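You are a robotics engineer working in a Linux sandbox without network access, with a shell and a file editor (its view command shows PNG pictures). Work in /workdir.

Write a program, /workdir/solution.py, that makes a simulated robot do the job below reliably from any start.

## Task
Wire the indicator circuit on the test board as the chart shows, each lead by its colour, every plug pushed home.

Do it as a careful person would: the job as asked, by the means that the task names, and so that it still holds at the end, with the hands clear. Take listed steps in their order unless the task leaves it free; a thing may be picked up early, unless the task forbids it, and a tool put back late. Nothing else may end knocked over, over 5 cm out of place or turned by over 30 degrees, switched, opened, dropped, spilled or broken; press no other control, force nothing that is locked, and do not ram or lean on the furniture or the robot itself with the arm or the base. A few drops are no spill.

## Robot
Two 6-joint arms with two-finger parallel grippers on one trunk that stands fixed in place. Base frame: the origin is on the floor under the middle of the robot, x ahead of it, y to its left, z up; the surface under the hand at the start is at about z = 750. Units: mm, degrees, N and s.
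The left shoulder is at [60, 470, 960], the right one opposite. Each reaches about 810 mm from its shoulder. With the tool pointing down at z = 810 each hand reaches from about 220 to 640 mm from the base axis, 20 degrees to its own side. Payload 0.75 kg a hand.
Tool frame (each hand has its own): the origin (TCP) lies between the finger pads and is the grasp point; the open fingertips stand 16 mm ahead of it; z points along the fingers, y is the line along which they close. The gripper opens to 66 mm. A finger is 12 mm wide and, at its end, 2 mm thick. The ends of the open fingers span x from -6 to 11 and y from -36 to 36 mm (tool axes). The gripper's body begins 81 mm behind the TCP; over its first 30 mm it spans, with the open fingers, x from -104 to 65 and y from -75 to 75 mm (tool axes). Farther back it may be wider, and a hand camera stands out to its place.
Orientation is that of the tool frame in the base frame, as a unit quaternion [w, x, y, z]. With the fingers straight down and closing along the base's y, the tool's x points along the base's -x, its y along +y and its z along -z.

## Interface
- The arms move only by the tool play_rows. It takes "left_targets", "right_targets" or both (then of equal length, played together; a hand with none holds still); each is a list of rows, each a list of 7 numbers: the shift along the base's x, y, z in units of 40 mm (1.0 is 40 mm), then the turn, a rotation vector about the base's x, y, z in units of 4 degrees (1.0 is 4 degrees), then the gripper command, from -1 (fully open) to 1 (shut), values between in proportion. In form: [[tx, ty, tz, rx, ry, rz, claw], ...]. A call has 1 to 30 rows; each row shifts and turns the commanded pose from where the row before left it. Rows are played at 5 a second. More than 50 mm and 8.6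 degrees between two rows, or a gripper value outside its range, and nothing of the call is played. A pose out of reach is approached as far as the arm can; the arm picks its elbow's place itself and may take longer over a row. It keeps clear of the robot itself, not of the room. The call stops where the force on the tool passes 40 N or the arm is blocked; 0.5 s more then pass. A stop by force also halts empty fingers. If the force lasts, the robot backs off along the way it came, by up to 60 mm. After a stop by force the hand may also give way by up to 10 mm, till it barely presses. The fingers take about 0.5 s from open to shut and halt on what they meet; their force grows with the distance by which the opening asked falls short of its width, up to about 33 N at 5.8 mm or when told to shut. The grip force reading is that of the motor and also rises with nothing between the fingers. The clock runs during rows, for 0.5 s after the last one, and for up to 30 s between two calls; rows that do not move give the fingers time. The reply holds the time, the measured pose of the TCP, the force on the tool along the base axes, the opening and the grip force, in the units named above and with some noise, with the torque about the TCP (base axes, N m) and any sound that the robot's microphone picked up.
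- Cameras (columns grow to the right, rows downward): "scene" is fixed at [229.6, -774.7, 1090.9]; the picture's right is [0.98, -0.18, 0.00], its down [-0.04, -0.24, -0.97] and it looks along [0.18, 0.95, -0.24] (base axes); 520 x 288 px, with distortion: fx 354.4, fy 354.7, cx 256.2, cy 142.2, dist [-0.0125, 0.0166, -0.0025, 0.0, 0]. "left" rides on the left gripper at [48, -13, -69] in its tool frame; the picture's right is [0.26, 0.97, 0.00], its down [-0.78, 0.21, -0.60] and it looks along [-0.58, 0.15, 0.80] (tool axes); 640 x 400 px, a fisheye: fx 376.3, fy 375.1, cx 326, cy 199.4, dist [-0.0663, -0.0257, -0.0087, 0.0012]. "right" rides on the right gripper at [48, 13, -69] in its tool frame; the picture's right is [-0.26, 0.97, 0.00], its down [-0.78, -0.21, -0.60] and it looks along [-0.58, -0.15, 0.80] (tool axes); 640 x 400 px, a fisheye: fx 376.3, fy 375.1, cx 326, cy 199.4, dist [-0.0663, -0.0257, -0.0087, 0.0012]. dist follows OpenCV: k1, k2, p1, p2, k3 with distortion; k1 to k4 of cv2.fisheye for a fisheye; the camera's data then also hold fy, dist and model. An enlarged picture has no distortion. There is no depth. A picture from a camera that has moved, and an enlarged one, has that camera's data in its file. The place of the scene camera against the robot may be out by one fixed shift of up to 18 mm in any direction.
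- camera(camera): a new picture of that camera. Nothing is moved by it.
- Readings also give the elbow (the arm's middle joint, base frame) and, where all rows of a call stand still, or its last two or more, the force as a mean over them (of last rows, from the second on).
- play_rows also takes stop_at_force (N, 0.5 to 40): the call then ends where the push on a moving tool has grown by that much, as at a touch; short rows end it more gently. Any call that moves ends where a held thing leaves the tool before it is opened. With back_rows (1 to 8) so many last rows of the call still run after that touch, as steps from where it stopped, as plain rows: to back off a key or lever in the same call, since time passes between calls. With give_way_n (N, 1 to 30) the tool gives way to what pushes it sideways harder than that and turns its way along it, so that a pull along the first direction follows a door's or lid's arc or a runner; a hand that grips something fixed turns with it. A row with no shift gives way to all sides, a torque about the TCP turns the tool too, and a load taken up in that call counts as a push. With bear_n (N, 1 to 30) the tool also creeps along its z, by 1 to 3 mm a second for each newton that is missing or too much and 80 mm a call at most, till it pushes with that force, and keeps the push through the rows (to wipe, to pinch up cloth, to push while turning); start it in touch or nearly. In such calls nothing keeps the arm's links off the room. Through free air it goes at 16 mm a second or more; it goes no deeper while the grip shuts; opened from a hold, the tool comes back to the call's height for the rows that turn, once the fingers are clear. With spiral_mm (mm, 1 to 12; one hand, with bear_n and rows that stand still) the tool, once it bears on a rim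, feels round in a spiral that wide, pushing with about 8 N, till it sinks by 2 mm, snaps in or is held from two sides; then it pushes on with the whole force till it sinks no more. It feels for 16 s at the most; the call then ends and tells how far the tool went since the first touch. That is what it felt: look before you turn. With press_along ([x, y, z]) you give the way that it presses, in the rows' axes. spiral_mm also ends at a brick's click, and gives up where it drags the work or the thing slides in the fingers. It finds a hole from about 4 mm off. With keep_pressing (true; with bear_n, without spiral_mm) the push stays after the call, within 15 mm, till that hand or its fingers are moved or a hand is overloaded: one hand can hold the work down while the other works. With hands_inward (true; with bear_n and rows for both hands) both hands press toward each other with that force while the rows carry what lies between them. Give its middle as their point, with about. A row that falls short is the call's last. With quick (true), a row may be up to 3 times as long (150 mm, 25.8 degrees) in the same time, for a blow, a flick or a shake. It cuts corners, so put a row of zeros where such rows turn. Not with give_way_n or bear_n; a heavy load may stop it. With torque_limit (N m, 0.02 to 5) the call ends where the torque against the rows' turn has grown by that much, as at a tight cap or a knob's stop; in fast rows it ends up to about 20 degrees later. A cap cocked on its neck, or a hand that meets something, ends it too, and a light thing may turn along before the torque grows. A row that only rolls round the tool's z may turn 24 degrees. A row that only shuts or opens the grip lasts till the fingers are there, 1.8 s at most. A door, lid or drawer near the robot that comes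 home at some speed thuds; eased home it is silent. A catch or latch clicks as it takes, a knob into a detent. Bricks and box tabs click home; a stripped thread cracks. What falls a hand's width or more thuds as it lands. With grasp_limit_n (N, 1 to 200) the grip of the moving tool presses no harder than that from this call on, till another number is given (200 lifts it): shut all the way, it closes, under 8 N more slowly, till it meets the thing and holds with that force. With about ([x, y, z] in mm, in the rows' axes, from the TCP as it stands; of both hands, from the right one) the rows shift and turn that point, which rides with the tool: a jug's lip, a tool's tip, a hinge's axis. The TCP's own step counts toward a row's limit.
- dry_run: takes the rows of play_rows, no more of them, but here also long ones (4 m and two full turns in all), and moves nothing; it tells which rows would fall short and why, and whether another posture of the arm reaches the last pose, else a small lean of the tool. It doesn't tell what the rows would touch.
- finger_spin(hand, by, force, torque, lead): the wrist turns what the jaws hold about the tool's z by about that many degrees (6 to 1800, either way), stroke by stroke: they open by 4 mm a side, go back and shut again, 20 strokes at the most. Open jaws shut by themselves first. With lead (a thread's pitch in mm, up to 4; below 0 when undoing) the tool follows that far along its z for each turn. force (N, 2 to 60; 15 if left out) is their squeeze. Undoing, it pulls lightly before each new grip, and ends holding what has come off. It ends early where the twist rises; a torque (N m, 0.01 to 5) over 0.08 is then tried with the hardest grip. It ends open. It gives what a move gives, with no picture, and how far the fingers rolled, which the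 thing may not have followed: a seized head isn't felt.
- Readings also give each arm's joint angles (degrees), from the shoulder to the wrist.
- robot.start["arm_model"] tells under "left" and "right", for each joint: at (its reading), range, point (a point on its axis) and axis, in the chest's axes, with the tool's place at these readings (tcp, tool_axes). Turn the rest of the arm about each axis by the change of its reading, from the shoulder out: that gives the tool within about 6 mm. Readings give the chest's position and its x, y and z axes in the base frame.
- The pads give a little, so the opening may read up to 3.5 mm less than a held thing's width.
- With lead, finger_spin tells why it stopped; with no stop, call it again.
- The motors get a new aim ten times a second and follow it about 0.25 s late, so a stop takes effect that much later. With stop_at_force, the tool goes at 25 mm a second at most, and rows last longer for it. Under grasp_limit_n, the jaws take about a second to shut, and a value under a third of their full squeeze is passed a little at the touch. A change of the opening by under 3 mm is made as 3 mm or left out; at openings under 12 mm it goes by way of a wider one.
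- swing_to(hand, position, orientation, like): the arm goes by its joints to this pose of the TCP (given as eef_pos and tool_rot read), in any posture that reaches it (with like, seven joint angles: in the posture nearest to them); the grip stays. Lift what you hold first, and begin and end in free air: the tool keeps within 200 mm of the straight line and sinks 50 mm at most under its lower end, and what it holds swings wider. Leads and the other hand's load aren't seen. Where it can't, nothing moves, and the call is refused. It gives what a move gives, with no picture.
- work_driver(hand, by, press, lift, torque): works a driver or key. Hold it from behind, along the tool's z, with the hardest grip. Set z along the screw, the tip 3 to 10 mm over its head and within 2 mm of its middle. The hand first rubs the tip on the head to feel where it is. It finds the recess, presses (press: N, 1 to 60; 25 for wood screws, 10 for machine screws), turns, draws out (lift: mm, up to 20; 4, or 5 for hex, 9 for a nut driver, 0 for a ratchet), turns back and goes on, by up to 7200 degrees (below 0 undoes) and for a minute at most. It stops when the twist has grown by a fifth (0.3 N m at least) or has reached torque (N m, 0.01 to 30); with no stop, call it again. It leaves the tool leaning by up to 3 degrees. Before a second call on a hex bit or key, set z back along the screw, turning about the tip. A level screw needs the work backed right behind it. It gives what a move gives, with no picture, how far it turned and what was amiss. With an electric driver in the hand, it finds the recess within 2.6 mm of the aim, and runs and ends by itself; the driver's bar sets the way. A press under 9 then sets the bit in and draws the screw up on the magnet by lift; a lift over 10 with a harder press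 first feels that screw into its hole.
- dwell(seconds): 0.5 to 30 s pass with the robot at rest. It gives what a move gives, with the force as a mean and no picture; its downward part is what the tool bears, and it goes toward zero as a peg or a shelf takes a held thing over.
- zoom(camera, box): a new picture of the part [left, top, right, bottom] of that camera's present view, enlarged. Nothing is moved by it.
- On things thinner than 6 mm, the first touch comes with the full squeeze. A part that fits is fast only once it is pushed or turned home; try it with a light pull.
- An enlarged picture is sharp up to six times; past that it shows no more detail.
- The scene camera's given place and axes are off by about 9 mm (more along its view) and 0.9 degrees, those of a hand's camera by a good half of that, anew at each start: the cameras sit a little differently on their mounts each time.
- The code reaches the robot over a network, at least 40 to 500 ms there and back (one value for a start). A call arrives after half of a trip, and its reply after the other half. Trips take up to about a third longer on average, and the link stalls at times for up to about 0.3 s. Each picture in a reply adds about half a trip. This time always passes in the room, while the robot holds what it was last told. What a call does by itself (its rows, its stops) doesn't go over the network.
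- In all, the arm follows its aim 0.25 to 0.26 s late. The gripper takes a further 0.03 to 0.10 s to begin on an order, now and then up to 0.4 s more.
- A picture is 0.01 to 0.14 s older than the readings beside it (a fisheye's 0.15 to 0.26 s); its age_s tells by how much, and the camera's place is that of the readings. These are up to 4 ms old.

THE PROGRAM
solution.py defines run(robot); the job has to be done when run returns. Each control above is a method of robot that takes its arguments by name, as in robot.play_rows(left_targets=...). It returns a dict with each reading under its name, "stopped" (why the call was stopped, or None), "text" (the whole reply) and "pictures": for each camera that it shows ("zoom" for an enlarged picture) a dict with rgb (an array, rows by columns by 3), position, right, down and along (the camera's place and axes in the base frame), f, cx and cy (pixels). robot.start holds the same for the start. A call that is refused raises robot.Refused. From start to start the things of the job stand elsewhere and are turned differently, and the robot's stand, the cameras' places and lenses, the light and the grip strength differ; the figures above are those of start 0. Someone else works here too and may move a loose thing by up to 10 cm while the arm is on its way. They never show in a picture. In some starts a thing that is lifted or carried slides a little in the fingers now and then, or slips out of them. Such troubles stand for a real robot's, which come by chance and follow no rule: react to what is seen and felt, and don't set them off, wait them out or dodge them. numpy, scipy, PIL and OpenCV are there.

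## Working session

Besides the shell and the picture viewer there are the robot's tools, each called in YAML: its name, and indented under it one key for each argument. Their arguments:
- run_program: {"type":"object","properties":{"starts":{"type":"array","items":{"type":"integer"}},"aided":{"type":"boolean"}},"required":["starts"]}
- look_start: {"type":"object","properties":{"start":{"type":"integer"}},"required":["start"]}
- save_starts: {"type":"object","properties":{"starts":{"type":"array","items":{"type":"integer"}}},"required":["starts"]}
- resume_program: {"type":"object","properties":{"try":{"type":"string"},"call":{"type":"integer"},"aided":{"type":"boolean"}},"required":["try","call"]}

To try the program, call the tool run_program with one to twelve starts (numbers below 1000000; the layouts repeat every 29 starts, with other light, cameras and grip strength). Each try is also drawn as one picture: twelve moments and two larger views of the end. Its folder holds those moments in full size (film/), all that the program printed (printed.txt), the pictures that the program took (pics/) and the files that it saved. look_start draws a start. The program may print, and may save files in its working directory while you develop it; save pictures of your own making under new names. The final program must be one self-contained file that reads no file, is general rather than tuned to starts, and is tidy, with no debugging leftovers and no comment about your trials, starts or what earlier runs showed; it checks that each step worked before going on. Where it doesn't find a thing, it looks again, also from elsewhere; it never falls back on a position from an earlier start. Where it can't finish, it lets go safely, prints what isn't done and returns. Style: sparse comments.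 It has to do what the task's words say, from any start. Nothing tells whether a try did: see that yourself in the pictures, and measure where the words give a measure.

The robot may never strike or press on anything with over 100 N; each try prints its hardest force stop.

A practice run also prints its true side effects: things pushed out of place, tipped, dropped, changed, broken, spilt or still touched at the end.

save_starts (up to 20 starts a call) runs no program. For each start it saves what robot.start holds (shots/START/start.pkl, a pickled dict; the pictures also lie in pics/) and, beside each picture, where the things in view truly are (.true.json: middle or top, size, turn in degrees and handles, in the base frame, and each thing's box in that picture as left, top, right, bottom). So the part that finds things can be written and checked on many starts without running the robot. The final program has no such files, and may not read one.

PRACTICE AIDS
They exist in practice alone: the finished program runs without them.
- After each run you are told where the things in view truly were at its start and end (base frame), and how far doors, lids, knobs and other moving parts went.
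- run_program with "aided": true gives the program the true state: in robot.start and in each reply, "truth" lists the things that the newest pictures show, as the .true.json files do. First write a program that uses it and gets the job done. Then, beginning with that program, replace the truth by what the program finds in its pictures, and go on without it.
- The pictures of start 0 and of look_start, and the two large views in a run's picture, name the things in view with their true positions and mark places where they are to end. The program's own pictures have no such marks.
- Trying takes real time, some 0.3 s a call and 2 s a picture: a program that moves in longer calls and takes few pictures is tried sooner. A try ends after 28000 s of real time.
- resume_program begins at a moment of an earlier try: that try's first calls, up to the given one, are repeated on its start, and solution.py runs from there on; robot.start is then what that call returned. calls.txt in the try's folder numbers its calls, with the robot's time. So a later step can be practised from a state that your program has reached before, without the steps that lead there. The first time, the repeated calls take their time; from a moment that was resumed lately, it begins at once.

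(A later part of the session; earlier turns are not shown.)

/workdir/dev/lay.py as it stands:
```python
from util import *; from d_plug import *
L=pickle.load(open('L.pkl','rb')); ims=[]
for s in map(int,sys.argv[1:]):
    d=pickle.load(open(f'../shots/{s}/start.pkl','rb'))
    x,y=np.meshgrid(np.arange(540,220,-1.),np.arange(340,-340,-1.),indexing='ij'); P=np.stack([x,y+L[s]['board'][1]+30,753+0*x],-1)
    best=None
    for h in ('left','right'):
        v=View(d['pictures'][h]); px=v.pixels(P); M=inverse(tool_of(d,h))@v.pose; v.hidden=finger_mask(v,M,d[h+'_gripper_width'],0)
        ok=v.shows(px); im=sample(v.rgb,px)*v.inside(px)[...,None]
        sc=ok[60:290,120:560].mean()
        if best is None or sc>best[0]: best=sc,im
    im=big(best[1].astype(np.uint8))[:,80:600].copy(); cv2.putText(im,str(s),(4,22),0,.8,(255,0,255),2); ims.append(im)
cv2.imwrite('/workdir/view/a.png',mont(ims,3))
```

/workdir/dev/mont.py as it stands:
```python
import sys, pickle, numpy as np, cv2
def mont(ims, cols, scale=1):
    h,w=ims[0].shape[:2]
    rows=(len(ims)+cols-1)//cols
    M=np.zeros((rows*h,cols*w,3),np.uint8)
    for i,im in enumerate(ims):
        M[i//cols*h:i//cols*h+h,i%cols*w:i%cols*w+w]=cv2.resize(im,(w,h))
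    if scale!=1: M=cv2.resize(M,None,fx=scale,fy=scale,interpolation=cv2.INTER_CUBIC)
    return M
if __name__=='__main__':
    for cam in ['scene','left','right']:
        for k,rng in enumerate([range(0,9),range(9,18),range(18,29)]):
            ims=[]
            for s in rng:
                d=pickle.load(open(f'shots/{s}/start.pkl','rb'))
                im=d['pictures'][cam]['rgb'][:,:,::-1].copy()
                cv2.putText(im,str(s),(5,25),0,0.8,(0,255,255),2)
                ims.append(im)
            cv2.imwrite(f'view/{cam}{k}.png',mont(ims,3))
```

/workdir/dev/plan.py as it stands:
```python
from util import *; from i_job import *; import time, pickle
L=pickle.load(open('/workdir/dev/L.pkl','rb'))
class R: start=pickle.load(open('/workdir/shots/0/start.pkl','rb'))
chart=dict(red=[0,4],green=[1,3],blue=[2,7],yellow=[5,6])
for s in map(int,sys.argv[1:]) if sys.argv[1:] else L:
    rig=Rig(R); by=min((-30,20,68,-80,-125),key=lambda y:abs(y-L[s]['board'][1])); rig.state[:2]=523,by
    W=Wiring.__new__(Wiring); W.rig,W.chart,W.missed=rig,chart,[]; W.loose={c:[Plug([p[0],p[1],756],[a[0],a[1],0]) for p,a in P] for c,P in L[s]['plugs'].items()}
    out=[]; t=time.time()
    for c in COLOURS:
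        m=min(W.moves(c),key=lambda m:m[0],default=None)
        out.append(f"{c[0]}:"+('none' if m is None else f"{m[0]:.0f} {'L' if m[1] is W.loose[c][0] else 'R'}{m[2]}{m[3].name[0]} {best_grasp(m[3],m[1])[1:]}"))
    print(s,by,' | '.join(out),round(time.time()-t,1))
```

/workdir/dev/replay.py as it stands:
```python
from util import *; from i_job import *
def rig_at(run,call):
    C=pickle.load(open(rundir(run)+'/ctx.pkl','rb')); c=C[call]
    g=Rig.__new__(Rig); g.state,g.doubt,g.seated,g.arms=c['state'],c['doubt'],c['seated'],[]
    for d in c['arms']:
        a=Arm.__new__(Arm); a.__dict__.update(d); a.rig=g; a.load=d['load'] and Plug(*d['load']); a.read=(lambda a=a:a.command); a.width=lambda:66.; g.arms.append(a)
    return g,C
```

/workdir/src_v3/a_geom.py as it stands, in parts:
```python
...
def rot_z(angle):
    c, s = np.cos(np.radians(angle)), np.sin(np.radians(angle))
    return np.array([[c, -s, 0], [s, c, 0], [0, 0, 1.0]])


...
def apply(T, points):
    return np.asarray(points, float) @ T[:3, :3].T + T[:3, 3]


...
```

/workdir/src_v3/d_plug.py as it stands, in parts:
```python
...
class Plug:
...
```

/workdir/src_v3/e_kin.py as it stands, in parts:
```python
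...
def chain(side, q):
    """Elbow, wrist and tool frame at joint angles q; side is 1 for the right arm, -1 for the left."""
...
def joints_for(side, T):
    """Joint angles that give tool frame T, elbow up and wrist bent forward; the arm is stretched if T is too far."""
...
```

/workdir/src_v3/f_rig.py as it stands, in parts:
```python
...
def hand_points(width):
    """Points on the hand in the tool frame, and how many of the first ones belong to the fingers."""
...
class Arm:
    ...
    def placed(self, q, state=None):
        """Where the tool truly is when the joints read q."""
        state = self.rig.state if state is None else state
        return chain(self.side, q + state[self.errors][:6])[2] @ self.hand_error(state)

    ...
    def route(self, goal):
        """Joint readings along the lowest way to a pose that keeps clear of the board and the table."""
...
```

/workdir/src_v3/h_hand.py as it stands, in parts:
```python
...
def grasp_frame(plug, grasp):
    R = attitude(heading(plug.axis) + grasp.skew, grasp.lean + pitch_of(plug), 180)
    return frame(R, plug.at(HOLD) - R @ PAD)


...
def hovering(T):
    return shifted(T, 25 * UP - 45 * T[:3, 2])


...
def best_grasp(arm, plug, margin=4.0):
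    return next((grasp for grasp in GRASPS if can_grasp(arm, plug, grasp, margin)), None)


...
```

```bash
cd /workdir && for s in 1 5 15 19; do echo "--- $s"; grep -E '^(==|!!|load\?|plugs)' runs/032_start$s/log.txt | cut -c1-200 | head -70; done
```

```text
--- 1
plugs blue [([436.0, -197.0, 753.0], -87, 1.0), ([416.0, 154.0, 758.0], 93, 1.0)]
== blue [416. 154. 758.] 93 2 left 3.1 30
plugs blue [([437.0, -170.0, 753.0], -107, 1.0)]
== blue [ 437. -170.  753.] -107 7 right 1.8 81
plugs red [([372.0, -116.0, 745.0], -91, 1.0), ([375.0, 240.0, 750.0], 92, 1.0)]
== red [ 372. -116.  745.] -91 4 left 0.3 121
plugs red [([381.0, 232.0, 754.0], 128, 1.0)]
== red [381. 232. 754.] 128 0 left 0.7 170
== regrip red [384. 203. 756.] 124 188
plugs yellow [([365.0, 313.0, 748.0], 77, 1.0), ([285.0, -30.0, 745.0], -103, 0.99)]
== yellow [365. 313. 748.] 77 5 left 3.3 231
!! again 322
plugs yellow [([284.0, -37.0, 754.0], 164, 0.81)]
== yellow [284. -37. 754.] 164 6 right 0.2 351
plugs green [([290.0, -192.0, 748.0], -91, 1.0), ([299.0, 155.0, 752.0], 91, 1.0)]
== green [ 290. -192.  748.] -91 3 right 0.3 397
!! green a green plug is no longer where it was 401
plugs green [([409.0, -223.0, 751.0], -140, 1.0), ([369.0, 39.0, 756.0], 120, 1.0)]
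== green [369.  39. 756.] 120 1 left 8.6 418
== regrip green [365. 142. 756.] 97 442
!! green a green plug is no longer where it was 458
plugs green [([371.0, 131.0, 756.0], 105, 1.0), ([463.0, -201.0, 759.0], -95, 0.96)]
== green [ 463. -201.  759.] -95 3 right 5.4 476
plugs green [([423.0, 104.0, 752.0], 137, 1.0)]
== green [423. 104. 752.] 137 1 left 3.6 531
== regrip green [305. 182. 756.] 150 549
!! green a green plug is no longer where it was 566
plugs green [([357.0, 127.0, 758.0], 160, 0.99)]
== green [357. 127. 758.] 160 1 left 3.1 583
== regrip green [305. 182. 756.] 150 601
!! green a green plug is no longer where it was 616
plugs green [([355.0, 128.0, 759.0], 165, 0.99)]
== green [355. 128. 759.] 165 1 left 3.1 632
== regrip green [305. 182. 756.] 150 650
!! green a green plug is no longer where it was 664
plugs green [([347.0, 117.0, 757.0], 164, 0.98)]
== green [347. 117. 757.] 164 1 left 3.1 680
== regrip green [305. 182. 756.] 150 699
!! green a green plug is no longer where it was 715
plugs green [([358.0, 134.0, 759.0], 162, 1.0)]
== green [358. 134. 759.] 162 1 left 3.1 731
== regrip green [305. 182. 756.] 150 749
!! green a green plug is no longer where it was 764
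plugs green [([361.0, 131.0, 757.0], 161, 1.0)]
== green [361. 131. 757.] 161 1 left 3.1 780
== regrip green [305. 182. 756.] 150 798
!! green a green plug is no longer where it was 813
plugs green [([352.0, 127.0, 757.0], 166, 0.99)]
== green [352. 127. 757.] 166 1 left 3.1 829
== regrip green [305. 182. 756.] 150 848
!! green a green plug is no longer where it was 863
--- 5
plugs red [([453.0, 192.0, 754.0], 91, 1.0), ([457.0, -164.0, 751.0], -89, 0.92)]
== red [ 457. -164.  751.] -89 4 right 5.5 30
== regrip red [ 382. -126.  756.] -88 48
plugs red [([454.0, 192.0, 749.0], 91, 1.0)]
== red [454. 192. 749.] 91 0 left 0.7 107
plugs blue [([401.0, -248.0, 754.0], -101, 1.0), ([469.0, 98.0, 756.0], 79, 1.0)]
== blue [ 401. -248.  754.] -101 7 right 32.5 153
== put down blue right [ 386. -265.  756.] -103 3.5 178
plugs blue [([478.0, 87.0, 758.0], 99, 1.0), ([393.0, -241.0, 755.0], -113, 1.0)]
== blue [ 393. -241.  755.] -113 7 right 33.7 197
== put down blue right [ 346. -265.  756.] -111 3.2 215
plugs blue [([360.0, -231.0, 754.0], -122, 1.0), ([477.0, 84.0, 760.0], 98, 1.0)]
== blue [ 360. -231.  754.] -122 7 right 33.4 244
== put down blue right [ 305. -265.  756.] -116 3.1 262
plugs blue [([328.0, -220.0, 753.0], -121, 1.0), ([478.0, 80.0, 761.0], 97, 1.0)]
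== blue [ 328. -220.  753.] -121 7 right 33.4 290
== put down blue right [ 305. -264.  756.] -117 3.0 309
plugs blue [([477.0, 78.0, 760.0], 96, 1.0), ([321.0, -224.0, 754.0], -126, 1.0)]
== blue [ 321. -224.  754.] -126 7 right 33.1 327
== put down blue right [ 305. -264.  756.] -117 3.0 347
plugs blue [([477.0, 76.0, 760.0], 97, 1.0), ([320.0, -221.0, 754.0], -126, 1.0)]
== blue [ 320. -221.  754.] -126 7 right 33.1 367
== put down blue right [ 305. -264.  756.] -117 3.1 387
plugs yellow [([282.0, -166.0, 746.0], -104, 1.0), ([374.0, 169.0, 752.0], 78, 1.0)]
== yellow [374. 169. 752.] 78 5 left 2.3 398
plugs yellow [([267.0, -186.0, 748.0], -129, 0.98)]
== yellow [ 267. -186.  748.] -129 6 right 0.2 446
plugs green [([355.0, -188.0, 753.0], -89, 1.0), ([299.0, 160.0, 752.0], 94, 1.0)]
== green [ 355. -188.  753.] -89 3 right 0.3 491
plugs green [([390.0, 98.0, 759.0], 168, 0.88)]
== green [390.  98. 759.] 168 1 left 3.1 565
== regrip green [324. 174. 756.] 140 591
!! green a green plug is no longer where it was 604
plugs green [([358.0, 144.0, 760.0], 155, 1.0)]
== green [358. 144. 760.] 155 1 left 2.5 622
== regrip green [324. 174. 756.] 140 646
!! green a green plug is no longer where it was 659
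plugs green [([354.0, 143.0, 754.0], 153, 1.0)]
== green [354. 143. 754.] 153 1 left 0.7 672
== regrip green [324. 174. 756.] 140 703
!! green a green plug is no longer where it was 716
plugs green [([351.0, 152.0, 756.0], 141, 0.86)]
== green [351. 152. 756.] 141 1 left 0.1 729
== regrip green [324. 174. 756.] 140 750
!! green a green plug is no longer where it was 765
plugs green [([344.0, 153.0, 754.0], 133, 1.0)]
== green [344. 153. 754.] 133 1 left 0.1 778
plugs blue [([471.0, 65.0, 764.0], 120, 1.0), ([533.0, -28.0, 792.0], -114, 1.0)]
!! blue no blue plug can be reached 840
plugs blue [([471.0, 66.0, 766.0], 120, 1.0), ([533.0, -28.0, 791.0], -114, 0.99)]
!! blue no blue plug can be reached 858
plugs blue [([472.0, 68.0, 757.0], 126, 0.95), ([526.0, -28.0, 805.0], -116, 0.93)]
== blue [526. -28. 805.] -116 7 right 39.2 876
!! blue a blue plug is no longer where it was 879
plugs blue [([471.0, 66.0, 765.0], 119, 1.0), ([526.0, -28.0, 805.0], -116, 0.93)]
== blue [526. -28. 805.] -116 7 right 44.9 897
!! blue a blue plug is no longer where it was 900
!! cap
--- 15
plugs blue [([413.0, 173.0, 759.0], 98, 1.0), ([463.0, -176.0, 758.0], -81, 0.94)]
== blue [413. 173. 759.] 98 7 left 24.6 34
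== put down blue left [383. 186. 756.] 103 1.0 53
plugs red [([384.0, -225.0, 748.0], -104, 1.0), ([474.0, 119.0, 752.0], 74, 0.56)]
== red [ 384. -225.  748.] -104 4 right 33.0 65
== put down red right [ 360. -274.  756.] -106 2.5 88
plugs blue [([463.0, -176.0, 756.0], -81, 1.0), ([382.0, 184.0, 758.0], 104, 1.0)]
== blue [382. 184. 758.] 104 7 left 25.0 109
== put down blue left [383. 186. 756.] 102 0.9 130
plugs blue [([463.0, -176.0, 756.0], -81, 1.0), ([382.0, 184.0, 757.0], 104, 1.0)]
== blue [382. 184. 757.] 104 7 left 25.0 149
== put down blue left [383. 186. 756.] 102 0.9 169
plugs blue [([463.0, -176.0, 756.0], -80, 1.0), ([383.0, 184.0, 761.0], 104, 1.0)]
== blue [383. 184. 761.] 104 7 left 25.0 189
== put down blue left [383. 186. 756.] 102 0.9 209
plugs blue [([463.0, -176.0, 756.0], -81, 1.0), ([381.0, 184.0, 758.0], 104, 1.0)]
== blue [381. 184. 758.] 104 7 left 24.4 228
== put down blue left [383. 186. 756.] 102 0.9 248
plugs blue [([463.0, -176.0, 756.0], -81, 1.0), ([380.0, 185.0, 760.0], 106, 1.0)]
== blue [380. 185. 760.] 106 7 left 24.4 267
== put down blue left [383. 186. 756.] 102 0.9 287
plugs red [([361.0, -274.0, 750.0], -105, 1.0), ([463.0, 73.0, 752.0], 67, 1.0)]
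== red [ 361. -274.  750.] -105 0 right 22.5 317
== put down red right [ 359. -274.  756.] -107 0.7 336
plugs red [([462.0, 73.0, 752.0], 67, 1.0), ([358.0, -273.0, 750.0], -107, 1.0)]
== red [ 358. -273.  750.] -107 0 right 22.3 354
== put down red right [ 360. -274.  756.] -106 0.8 377
plugs red [([463.0, 73.0, 750.0], 67, 1.0), ([359.0, -274.0, 755.0], -106, 0.96)]
== red [ 359. -274.  755.] -106 0 right 22.4 396
== put down red right [ 360. -274.  756.] -106 0.7 415
plugs red [([462.0, 72.0, 751.0], 68, 1.0), ([358.0, -274.0, 750.0], -106, 1.0)]
== red [ 358. -274.  750.] -106 0 right 22.3 433
== put down red right [ 360. -274.  756.] -106 0.7 451
plugs red [([462.0, 72.0, 750.0], 67, 1.0), ([358.0, -274.0, 750.0], -106, 1.0)]
== red [ 358. -274.  750.] -106 0 right 22.3 469
== put down red right [ 360. -274.  756.] -106 0.7 488
plugs green [([322.0, -226.0, 751.0], -92, 1.0), ([338.0, 129.0, 758.0], 88, 1.0)]
== green [ 322. -226.  751.] -92 3 right 0.3 501
plugs green [([328.0, 151.0, 758.0], 153, 1.0)]
== green [328. 151. 758.] 153 1 left 0.2 548
!! again 626
plugs yellow [([257.0, -180.0, 746.0], -93, 1.0), ([268.0, 172.0, 746.0], 88, 1.0)]
== yellow [268. 172. 746.] 88 5 right 0.2 651
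plugs yellow [([270.0, -200.0, 754.0], -174, 1.0)]
== yellow [ 270. -200.  754.] -174 6 right 0.1 702
plugs blue [([465.0, -177.0, 757.0], -80, 1.0), ([384.0, 183.0, 758.0], 107, 1.0)]
== blue [384. 183. 758.] 107 7 left 23.8 750
== put down blue left [386. 185. 756.] 102 1.0 776
plugs blue [([465.0, -176.0, 756.0], -81, 1.0), ([387.0, 183.0, 758.0], 102, 1.0)]
== blue [387. 183. 758.] 102 7 left 24.4 796
== put down blue left [386. 185. 756.] 102 0.9 816
plugs blue [([465.0, -177.0, 757.0], -80, 1.0), ([390.0, 184.0, 758.0], 103, 1.0)]
== blue [390. 184. 758.] 103 7 left 23.8 836
== put down blue left [386. 185. 756.] 102 0.9 856
plugs blue [([387.0, 184.0, 758.0], 103, 1.0), ([465.0, -176.0, 759.0], -80, 0.98)]
== blue [387. 184. 758.] 103 7 left 23.7 876
== put down blue left [386. 185. 756.] 102 0.9 896
!! cap
--- 19
plugs blue [([467.0, 266.0, 757.0], 86, 1.0), ([440.0, -86.0, 757.0], -95, 0.98)]
== blue [467. 266. 757.] 86 2 left 7.5 34
!! blue stopped in row 20 (left hand): the force on the tool passed its limit at 50 N (the readings are from after the stop); the commanded pose is now the measured one 35
plugs blue [([467.0, 265.0, 759.0], 85, 1.0), ([439.0, -86.0, 756.0], -95, 1.0)]
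== blue [467. 265. 759.] 85 2 left 13.4 43
plugs blue [([433.0, -127.0, 761.0], -48, 0.82)]
== blue [ 433. -127.  761.] -48 7 right 0.1 100
== regrip blue [ 418. -191.  756.] -98 124
plugs green [([461.0, 89.0, 757.0], 74, 1.0), ([369.0, -251.0, 754.0], -105, 0.98)]
== green [461.  89. 757.] 74 3 right 2.8 166
!! green a green plug has turned out of reach 170
plugs green [([371.0, -255.0, 752.0], -102, 1.0), ([465.0, 88.0, 757.0], 75, 0.92)]
== green [ 371. -255.  752.] -102 1 right 21.7 181
!! green stopped in row 3 (right hand): the held thing left the tool; the commanded pose is now the measured one 229
plugs green [([474.0, 149.0, 757.0], 90, 0.84), ([541.0, 125.0, 780.0], -154, 0.6)]
!! green no green plug can be reached 277
plugs red [([349.0, -164.0, 746.0], -91, 1.0), ([350.0, 184.0, 752.0], 86, 1.0)]
== red [ 349. -164.  746.] -91 4 right 0.4 279
plugs red [([346.0, 169.0, 753.0], 110, 1.0)]
== red [346. 169. 753.] 110 0 left 0.2 336
!! again 378
!! red a red plug has slid in the fingers 388
== put down red left [321. 111. 756.] 139 2.2 389
plugs red [([321.0, 62.0, 747.0], -110, 1.0)]
== red [321.  62. 747.] -110 0 left 0.2 428
!! red stopped in row 26 (left hand): the force on the tool passed its limit at 51 N (the readings are from after the stop); the commanded pose is now the measured one 431
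plugs red [([323.0, 61.0, 747.0], -110, 0.98)]
== red [323.  61. 747.] -110 0 left 6.2 438
plugs yellow [([283.0, -110.0, 749.0], -105, 0.86), ([404.0, 221.0, 749.0], 74, 0.79)]
== yellow [404. 221. 749.] 74 5 left 2.3 490
!! yellow a yellow plug is no longer where it was 494
plugs yellow [([438.0, -94.0, 747.0], -159, 1.0), ([448.0, 148.0, 744.0], 118, 1.0)]
== yellow [448. 148. 744.] 118 5 left 15.7 520
== regrip yellow [420. 271. 756.] 93 541
== regrip yellow [360. 271. 756.] 102 565
!! again 614
!! yellow a yellow plug has slid in the fingers 622
== put down yellow left [300. 191. 756.] 116 5.4 624
plugs yellow [([320.0, 152.0, 742.0], 120, 1.0), ([590.0, -55.0, 759.0], -37, 0.7)]
== yellow [320. 152. 742.] 120 6 right 61.3 664
== put down yellow right [300.  51. 756.] 160 5.8 685
plugs yellow [([285.0, 63.0, 745.0], 133, 1.0), ([590.0, -55.0, 758.0], -33, 0.63)]
== yellow [285.  63. 745.] 133 6 right 59.0 717
== put down yellow right [300.  31. 756.] 164 5.3 737
plugs green [([469.0, 151.0, 760.0], 90, 1.0), ([533.0, 111.0, 787.0], 164, 0.66)]
!! green no green plug can be reached 774
plugs green [([470.0, 152.0, 759.0], 91, 1.0), ([534.0, 113.0, 787.0], 171, 0.69)]
!! green no green plug can be reached 800
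plugs green [([470.0, 151.0, 759.0], 91, 1.0), ([534.0, 112.0, 787.0], 171, 0.62)]
!! green no green plug can be reached 826
plugs yellow [([280.0, 35.0, 748.0], 157, 0.98), ([592.0, -58.0, 760.0], -30, 0.71)]
== yellow [280.  35. 748.] 157 6 right 59.4 852
== put down yellow right [300.  30. 756.] 163 5.2 872
!! cap
```

```bash
cd /workdir/dev && python3 lay.py 0 1 2 3 4 5 6 7 8 9 10 11 12 13 14 && cp ../view/a.png ../view/b.png && python3 lay.py 15 16 17 18 19 20 21 22 23 24 25 26 27 28
```

```text
(no output)
```

View /workdir/view/b.png

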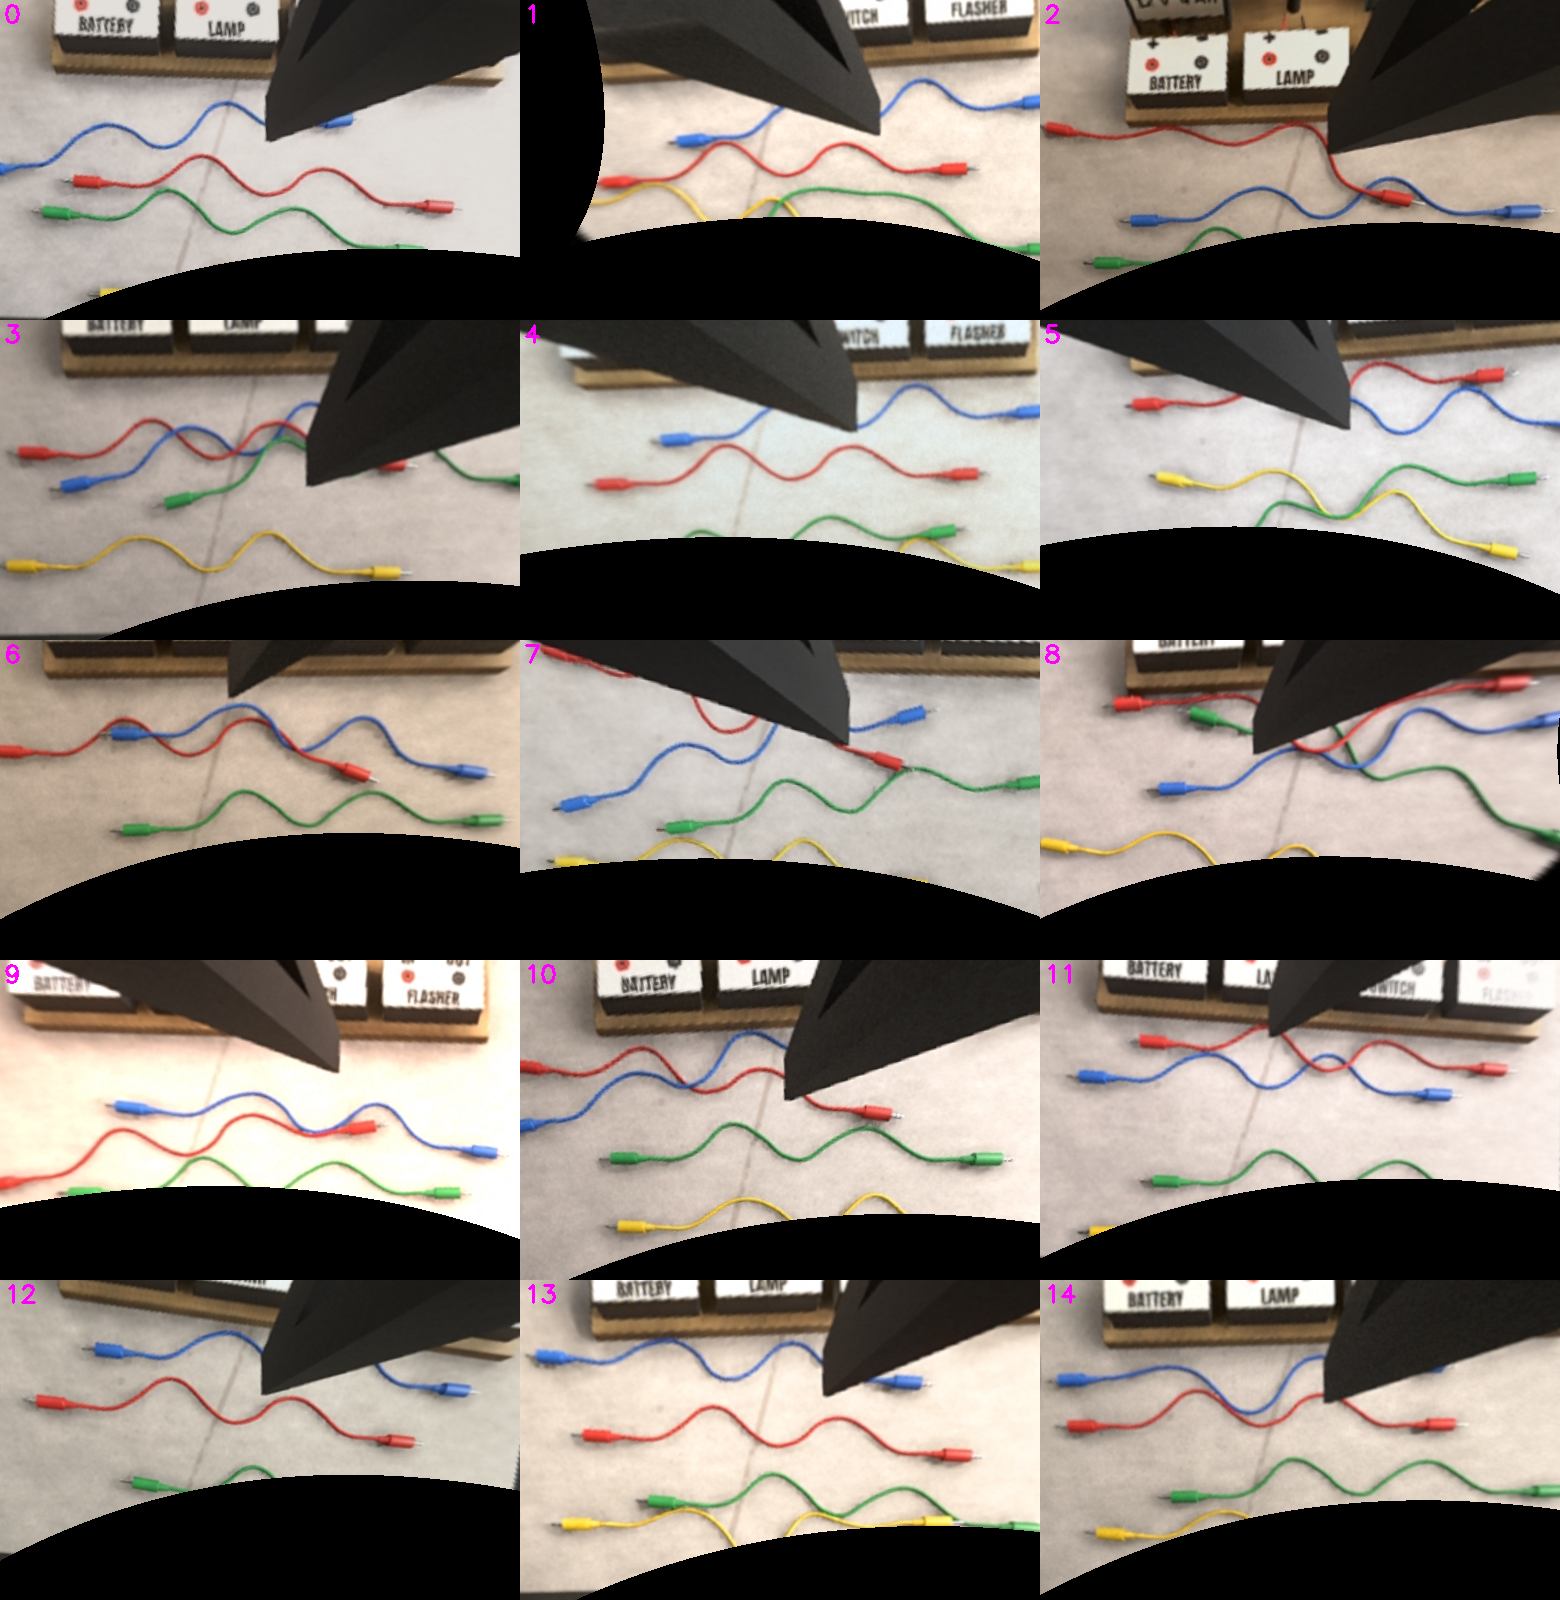

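View /workdir/view/a.png

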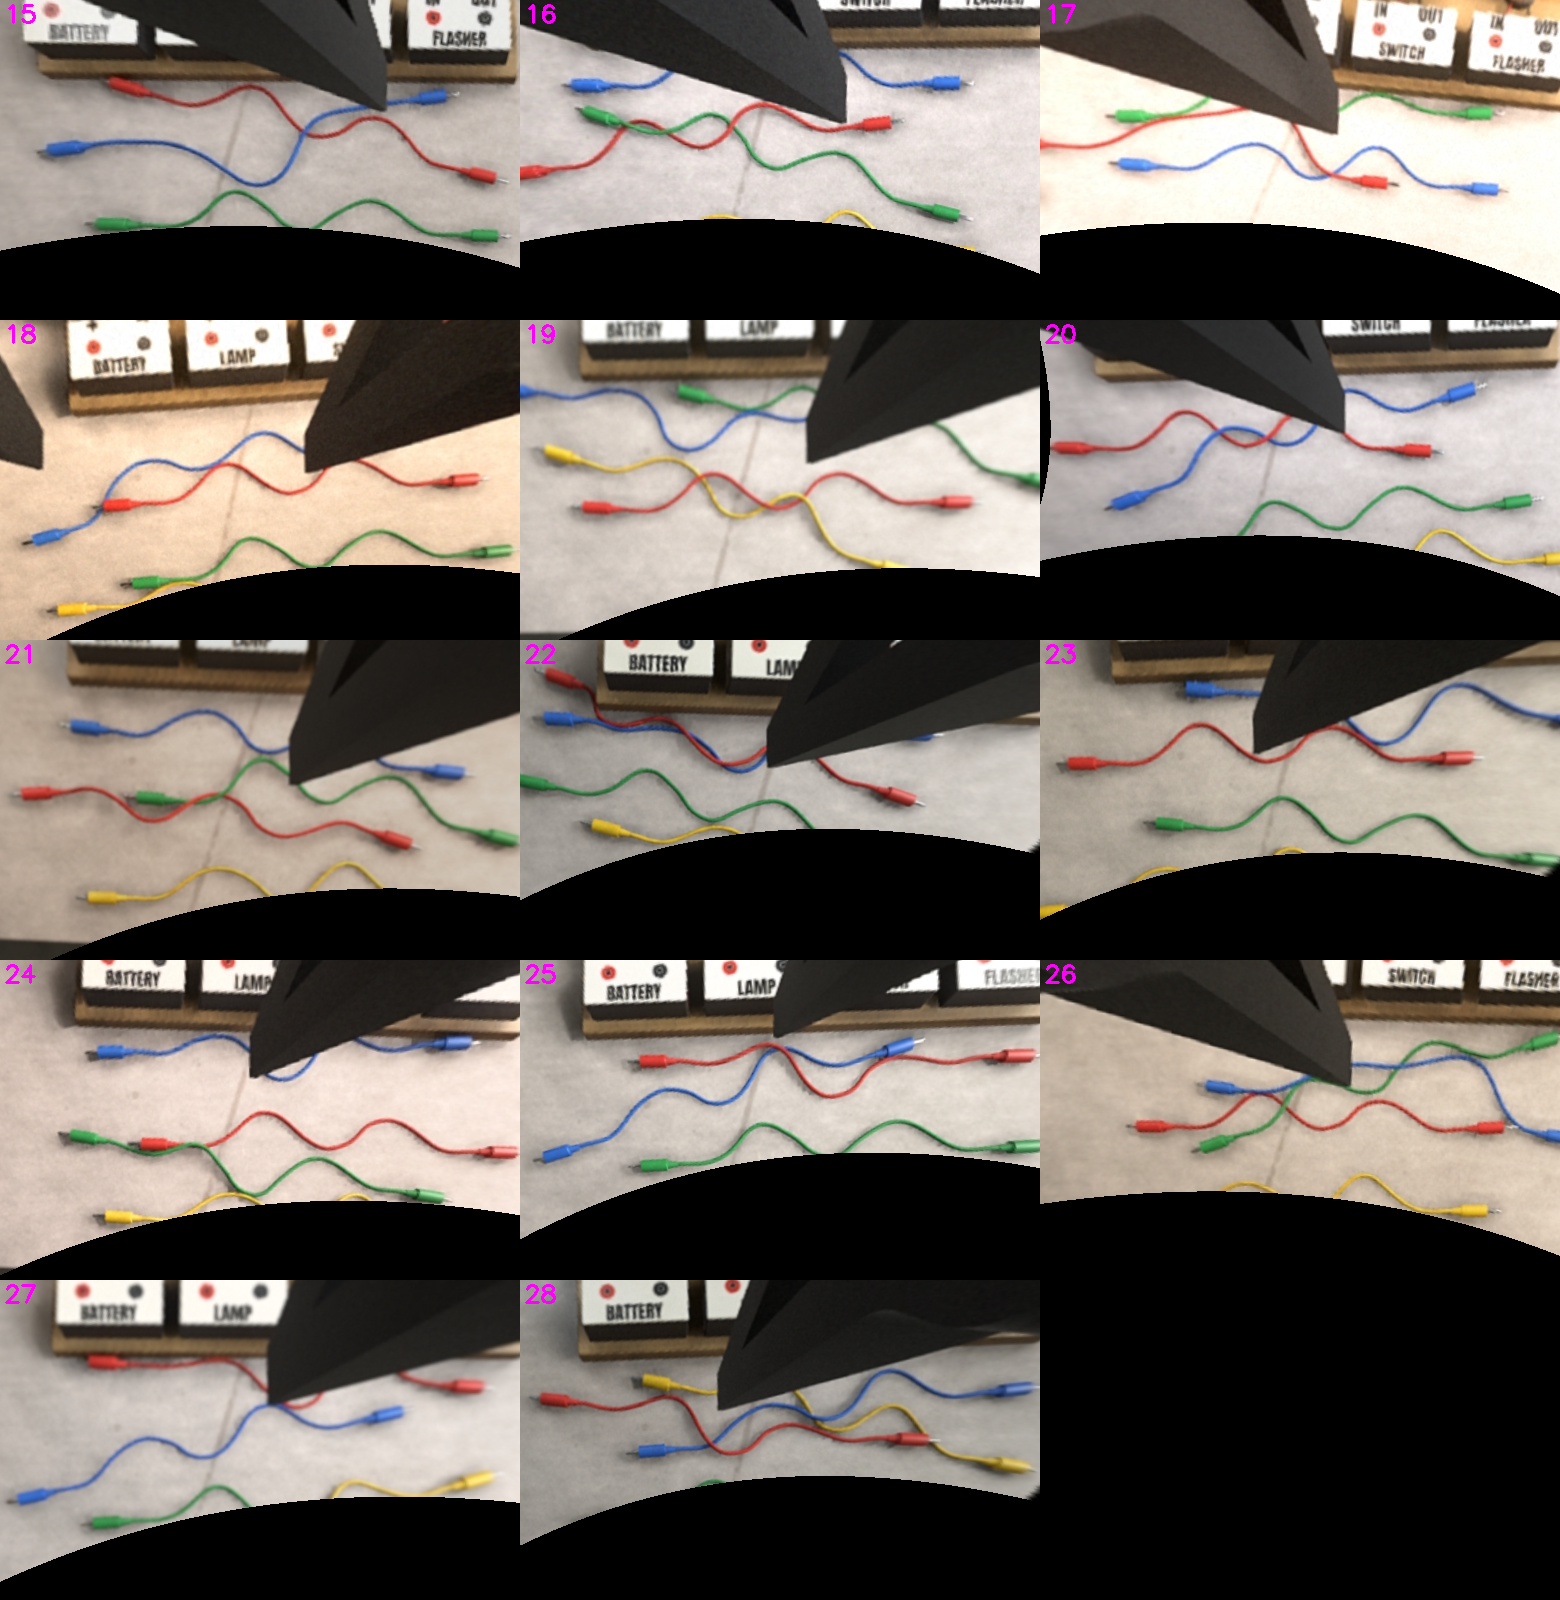

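```bash
cd /workdir && python3 - <<'E'
import json,glob
for s in (0,19):
    seen={}
    for f in glob.glob(f'shots/{s}/**/*.true.json',recursive=True):
        t=json.load(open(f)); t=t['things'] if isinstance(t,dict) else t
        for x in t:
            if 'plug' not in x['name'] and 'socket' not in x['name']: seen[x['name']]={k:v for k,v in x.items() if k not in('box','name')}
    for k,v in seen.items(): print(s,k,str(v)[:170])
E
cat dev/util.py | head -40; sed -n '428,433p' runs/032_start19/calls.txt | cut -c1-200; cd dev; python3 plan.py
```

```text
0 red lead {'centre': [376.0, -19.0, 753.0], 'corners': [[355.0, -174.0, 756.0], [355.0, -174.0, 756.0], [368.0, 138.0, 756.0], [368.0, 138.0, 756.0]], 'top_z': 756.0}
0 yellow lead {'centre': [274.0, -49.0, 753.0], 'corners': [[256.0, 107.0, 756.0], [262.0, -205.0, 756.0], [262.0, -205.0, 756.0], [256.0, 107.0, 756.0]], 'top_z': 756.0}
0 blue lead {'centre': [423.0, 84.0, 753.0], 'corners': [[381.0, 235.0, 756.0], [436.0, -72.0, 756.0], [436.0, -72.0, 756.0], [381.0, 235.0, 756.0]], 'top_z': 756.0}
0 green lead {'centre': [337.0, 10.0, 753.0], 'corners': [[310.0, -144.0, 756.0], [310.0, -144.0, 756.0], [335.0, 167.0, 756.0], [335.0, 167.0, 756.0]], 'top_z': 756.0}
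19 red lead {'centre': [367.0, 6.0, 754.0], 'corners': [[354.0, 163.0, 756.0], [356.0, -149.0, 756.0], [356.0, -149.0, 756.0], [354.0, 163.0, 756.0]], 'top_z': 757.0}
19 yellow lead {'centre': [364.0, 50.0, 753.0], 'corners': [[297.0, -90.0, 756.0], [297.0, -90.0, 756.0], [402.0, 200.0, 756.0], [402.0, 200.0, 756.0]], 'top_z': 757.0}
19 blue lead {'centre': [448.0, 92.0, 753.0], 'corners': [[446.0, -66.0, 756.0], [446.0, -66.0, 756.0], [471.0, 245.0, 756.0], [471.0, 245.0, 756.0]], 'top_z': 756.0}
19 green lead {'centre': [434.0, -86.0, 753.0], 'corners': [[380.0, -233.0, 756.0], [380.0, -233.0, 756.0], [460.0, 68.0, 756.0], [460.0, 68.0, 756.0]], 'top_z': 756.0}
import sys, json, glob, pickle, os
sys.path.insert(0,'/workdir/src'); sys.path.insert(0,'/workdir/dev')
import numpy as np, cv2
np.set_printoptions(precision=2, suppress=True, linewidth=170)
from mont import mont
def loadpic(path):
    if path.endswith('.pkl'):
        d=pickle.load(open(path,'rb'))
        if d['rgb'].ndim<3: d['rgb']=cv2.imdecode(d['rgb'],1)
        return d
    d=json.load(open(path[:-4]+'.json')); d['rgb']=cv2.imread(path)[:,:,::-1].copy(); return d
def draw(im,px,col=(0,255,0),s=1):
    for p in np.asarray(px).reshape(-1,2):
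        if np.all(np.abs(p)<5000): cv2.circle(im,tuple(np.int32(np.round(((p+.5)*s-.5)*16))),12,col,-1,cv2.LINE_AA,4)
def big(rgb,s=1): return cv2.resize(np.ascontiguousarray(rgb[:,:,::-1]),None,fx=s,fy=s,interpolation=cv2.INTER_CUBIC)
def tool_of(st,h):
    from a_geom import frame, Rotation
    q=st[h+'_tool_rot']; return frame(Rotation.from_quat([*q[1:],q[0]]).as_matrix(),st[h+'_eef_pos'])
def true_plugs(things):
    if isinstance(things,dict): things=things['things']
    return [(t['name'].split()[0],np.array(t['centre'],float),t['tilt']) for t in things if 'plug' in t['name']]
def saved(run,n):
    from c_board import View, finger_mask
    d=loadpic(rundir(run)+f'/v{n:03d}.pkl'); v=View(d); v.pose=d['pose']@d['mount']; v.hidden=finger_mask(v,d['mount'],d['width']); v.d=d
    from a_geom import frame, rot_z
    v.board=frame(rot_z(d['state'][3]),d['state'][:3]); return v

def rundir(run):
    if '/' in run: a,b=run.split('/'); return f'/workdir/runs/{int(a):03d}_start{b}'
    return sorted(glob.glob(f'/workdir/runs/{int(run):03d}*'))[0]
428 886.7 s camera
429 893.9 s play_rows
430 895.6 s play_rows
431 901.6 s play_rows
432 903.8 s play_rows
433 905.3 s play_rows
0 -30 r:0 R4r (38, 0) | y:0 L5r (38, 0) | g:0 R3r (38, 0) | b:6 L2l (38, 0) 0.6
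1 20 r:0 R4r (38, 0) | y:3 L5l (38, 0) | g:0 R3r (38, 0) | b:4 L2l (38, -10) 0.6
2 68 r:0 L0l (38, 0) | y:0 L5l (38, 0) | g:0 L3l (38, 0) | b:3 L2l (38, 0) 0.4
3 20 r:1 L0l (38, 0) | y:2 L5l (38, 0) | g:2 R3r (38, 0) | b:3 L2l (38, 0) 0.4
4 -30 r:0 R4r (38, 0) | y:0 L5r (38, 0) | g:0 R1l (38, 0) | b:2 R7r (38, 0) 0.5
5 -30 r:5 R4r (38, 10) | y:2 R6r (38, 0) | g:0 R3r (38, 0) | b:33 R7r (38, 0) 0.8
6 -30 r:1 L0l (38, 0) | y:0 L5r (38, 0) | g:1 R3r (38, 0) | b:1 L2r (38, -10) 0.6
7 -30 r:4 L0l (20, 0) | y:2 R6r (38, 0) | g:1 R3r (38, 0) | b:3 R7r (38, 10) 0.7
8 -30 r:none | y:2 L5l (38, 0) | g:3 L3l (38, -10) | b:1 L2l (38, 0) 0.9
9 -30 r:1 R0l (38, 0) | y:0 L5r (38, 0) | g:0 R3r (38, 0) | b:1 L2r (38, 0) 0.5
10 -30 r:0 L0l (38, 0) | y:0 L5r (38, 0) | g:0 R3r (38, 0) | b:10 R7r (10, 0) 0.5
11 20 r:6 R4r (38, 10) | y:0 L5l (38, 0) | g:0 R3r (38, 0) | b:3 L2l (38, 0) 0.5
12 -30 r:0 R4r (38, 0) | y:0 L6r (38, 0) | g:1 R3r (38, 0) | b:3 L2l (38, -10) 0.5
13 -30 r:0 R4r (38, 0) | y:2 R6r (38, 0) | g:0 R3r (38, 0) | b:5 L2l (38, -10) 0.5
14 68 r:1 R4l (38, 0) | y:1 L5l (38, 0) | g:0 R3l (38, 0) | b:9 L2l (38, 0) 0.5
15 -30 r:33 R4r (38, 0) | y:0 L5r (38, 0) | g:0 R3r (38, 0) | b:25 L7l (38, 0) 0.6
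16 -30 r:0 L0l (38, 0) | y:0 L5r (38, 0) | g:0 R3r (38, 0) | b:4 L2l (38, 0) 0.4
17 -80 r:2 L0l (38, 0) | y:0 L5r (38, 0) | g:34 L1l (38, -20) | b:0 L2r (38, 0) 0.6
18 -80 r:3 R4r (38, 0) | y:0 L5r (38, 0) | g:1 R1r (38, 0) | b:2 L2l (38, 0) 0.4
19 -30 r:0 R4r (38, 0) | y:2 L5l (38, 0) | g:21 R1r (38, 0) | b:7 L2l (38, 0) 0.6
20 -30 r:1 R4l (38, 0) | y:0 L5r (38, 0) | g:0 R3r (38, 0) | b:2 R7r (38, 0) 0.4
21 -30 r:1 R4r (38, 0) | y:0 L5r (38, 0) | g:3 L3r (38, 0) | b:0 L2l (38, 0) 0.4
22 -125 r:5 L0l (10, -10) | y:0 L5r (38, 0) | g:0 L1l (38, 0) | b:26 L7l (20, 0) 0.6
23 -30 r:1 R4l (38, 0) | y:3 R6r (38, 0) | g:0 R3r (38, 0) | b:34 R7r (38, 0) 0.5
24 -125 r:1 L4r (38, 0) | y:0 L5r (38, 0) | g:0 L3r (38, 0) | b:33 L2r (38, -10) 0.6
25 -30 r:8 R4r (38, 0) | y:0 L5r (38, 0) | g:1 R3r (38, 0) | b:6 R7r (20, 0) 0.5
26 -80 r:2 R4r (38, 0) | y:0 L5r (38, 0) | g:31 L3r (38, 0) | b:1 L2r (38, 0) 0.5
27 68 r:35 R4l (38, 20) | y:1 R6r (38, 0) | g:0 R3l (38, 0) | b:5 L2l (38, 0) 0.6
28 -80 r:2 L0l (38, 0) | y:1 L5r (38, 0) | g:0 R3r (38, 0) | b:1 L2r (38, 0) 0.5
```

```bash
cd /workdir && python3 - <<'E'
import cv2,glob
a=[cv2.resize(cv2.imread(glob.glob(f'shots/{s}/**/*scene.png',recursive=True)[0]),None,fx=1.5,fy=1.5,interpolation=cv2.INTER_CUBIC) for s in (0,19)]
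cv2.imwrite('view/a.png',cv2.hconcat(a))
E
```

```text
(no output)
```

View /workdir/view/a.png

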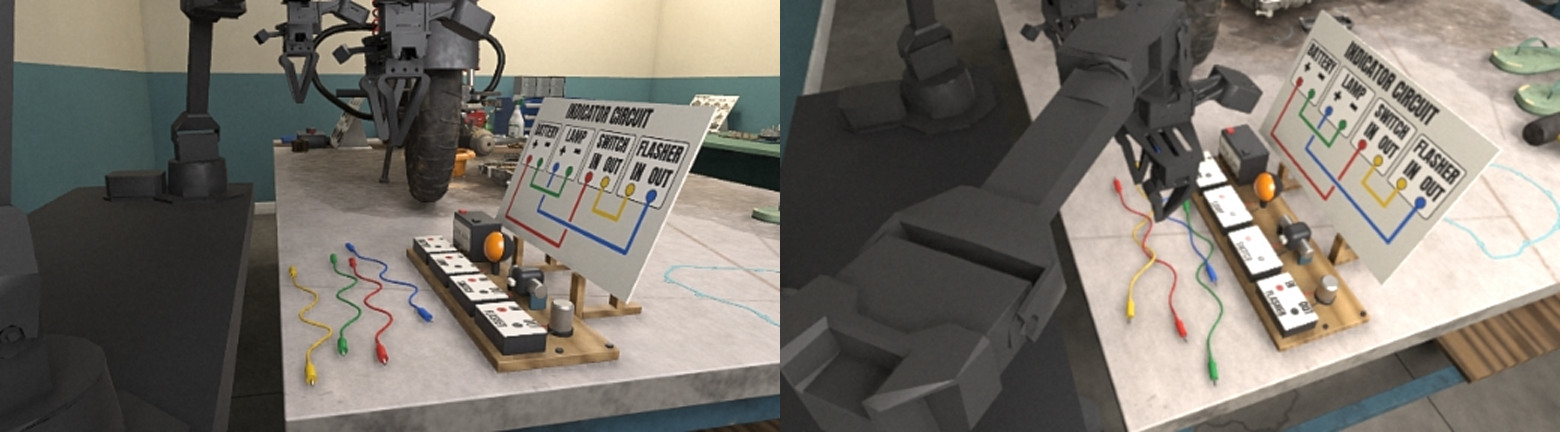

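```bash
cd /workdir/dev && cat > t_r.py <<'E'
from replay import *
g,C=rig_at('32/19',430)
for k in (424,426,427,429,430,432,433,434,435):
    if k in C: print(k,[(a['name'],a['command'][:3,3].round(),joints_for(a['side'],a['command']).round()) for a in C[k]['arms']])
arm=g.arms[1]
plug=Plug([321,62,747],rot_z(-110)[:,0]); gr=best_grasp(arm,plug); print(gr)
path=arm.route(hovering(grasp_frame(plug,gr))); P,_=hand_points(66)
print(len(path))
for q in path[::3]:
    T=arm.placed(q); X=apply(T,P); e,w,_=chain(-1,q); print(q.round(),T[:3,3].round(),'maxx',X[X[:,0].argmax()].round(),'wrist',w.round())
E
python3 t_r.py; grep -n -i "wheel" ../runs/032_start19/printed.txt | head
```

```text
427 [('right', array([386.,  43., 952.]), array([ 53.,  40.,  53.,  16.,  67., 140.])), ('left', array([ 295.,  326., 1047.]), array([ 45., -10., 106., -18.,  95.,  55.]))]
429 [('right', array([ 247., -336., 1023.]), array([ 34., -25., 122.,   2.,  82.,  34.])), ('left', array([ 295.,  326., 1047.]), array([ 45., -10., 106., -18.,  95.,  55.]))]
430 [('right', array([ 247., -336., 1023.]), array([ 34., -25., 122.,   2.,  82.,  34.])), ('left', array([ 295.,  326., 1047.]), array([ 45., -10., 106., -18.,  95.,  55.]))]
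432 [('right', array([ 247., -336., 1023.]), array([ 34., -25., 122.,   2.,  82.,  34.])), ('left', array([244., 113., 762.]), array([ 49.,  29., 123.,  69.,  30.,  47.]))]
433 [('right', array([ 247., -336., 1023.]), array([ 34., -25., 122.,   2.,  82.,  34.])), ('left', array([243., 114., 790.]), array([ 49.,  24., 124.,  63.,  32.,  54.]))]
434 [('right', array([ 247., -336., 1023.]), array([ 34., -25., 122.,   2.,  82.,  34.])), ('left', array([ 261.,  326., 1053.]), array([ 35., -23., 114.,   1.,  87.,  35.]))]
435 [('right', array([ 247., -336., 1023.]), array([ 34., -25., 122.,   2.,  82.,  34.])), ('left', array([ 261.,  326., 1053.]), array([ 35., -23., 114.,   1.,  87.,  35.]))]
Grasp(cost=0.0, lean=38, skew=0)
26
[ 44.  -9. 106. -17.  94.  54.] [ 294.  322. 1044.] maxx [ 397.  278. 1132.] wrist [ 283.  254. 1230.]
[ 42.  -6. 105. -11.  91.  54.] [ 297.  303. 1024.] maxx [ 407.  258. 1150.] wrist [ 299.  252. 1216.]
[ 40.  -2. 105.  -2.  86.  54.] [302. 277. 998.] maxx [ 423.  253. 1119.] wrist [ 321.  250. 1193.]
[ 38.   4. 105.   7.  80.  55.] [307. 246. 966.] maxx [ 441.  251. 1077.] wrist [ 346.  248. 1160.]
[ 36.  10. 106.  18.  72.  56.] [313. 213. 932.] maxx [ 453.  251. 1027.] wrist [ 367.  246. 1119.]
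[ 36.  16. 106.  29.  65.  58.] [320. 179. 898.] maxx [456. 252. 975.] wrist [ 379.  242. 1074.]
[ 36.  21. 107.  39.  57.  61.] [325. 148. 866.] maxx [449. 252. 927.] wrist [ 383.  235. 1033.]
[ 37.  26. 107.  48.  50.  63.] [330. 122. 839.] maxx [436. 249. 889.] wrist [380. 225. 999.]
[ 39.  29. 107.  55.  45.  66.] [333. 103. 820.] maxx [ 433.  214. 1002.] wrist [374. 215. 976.]
```

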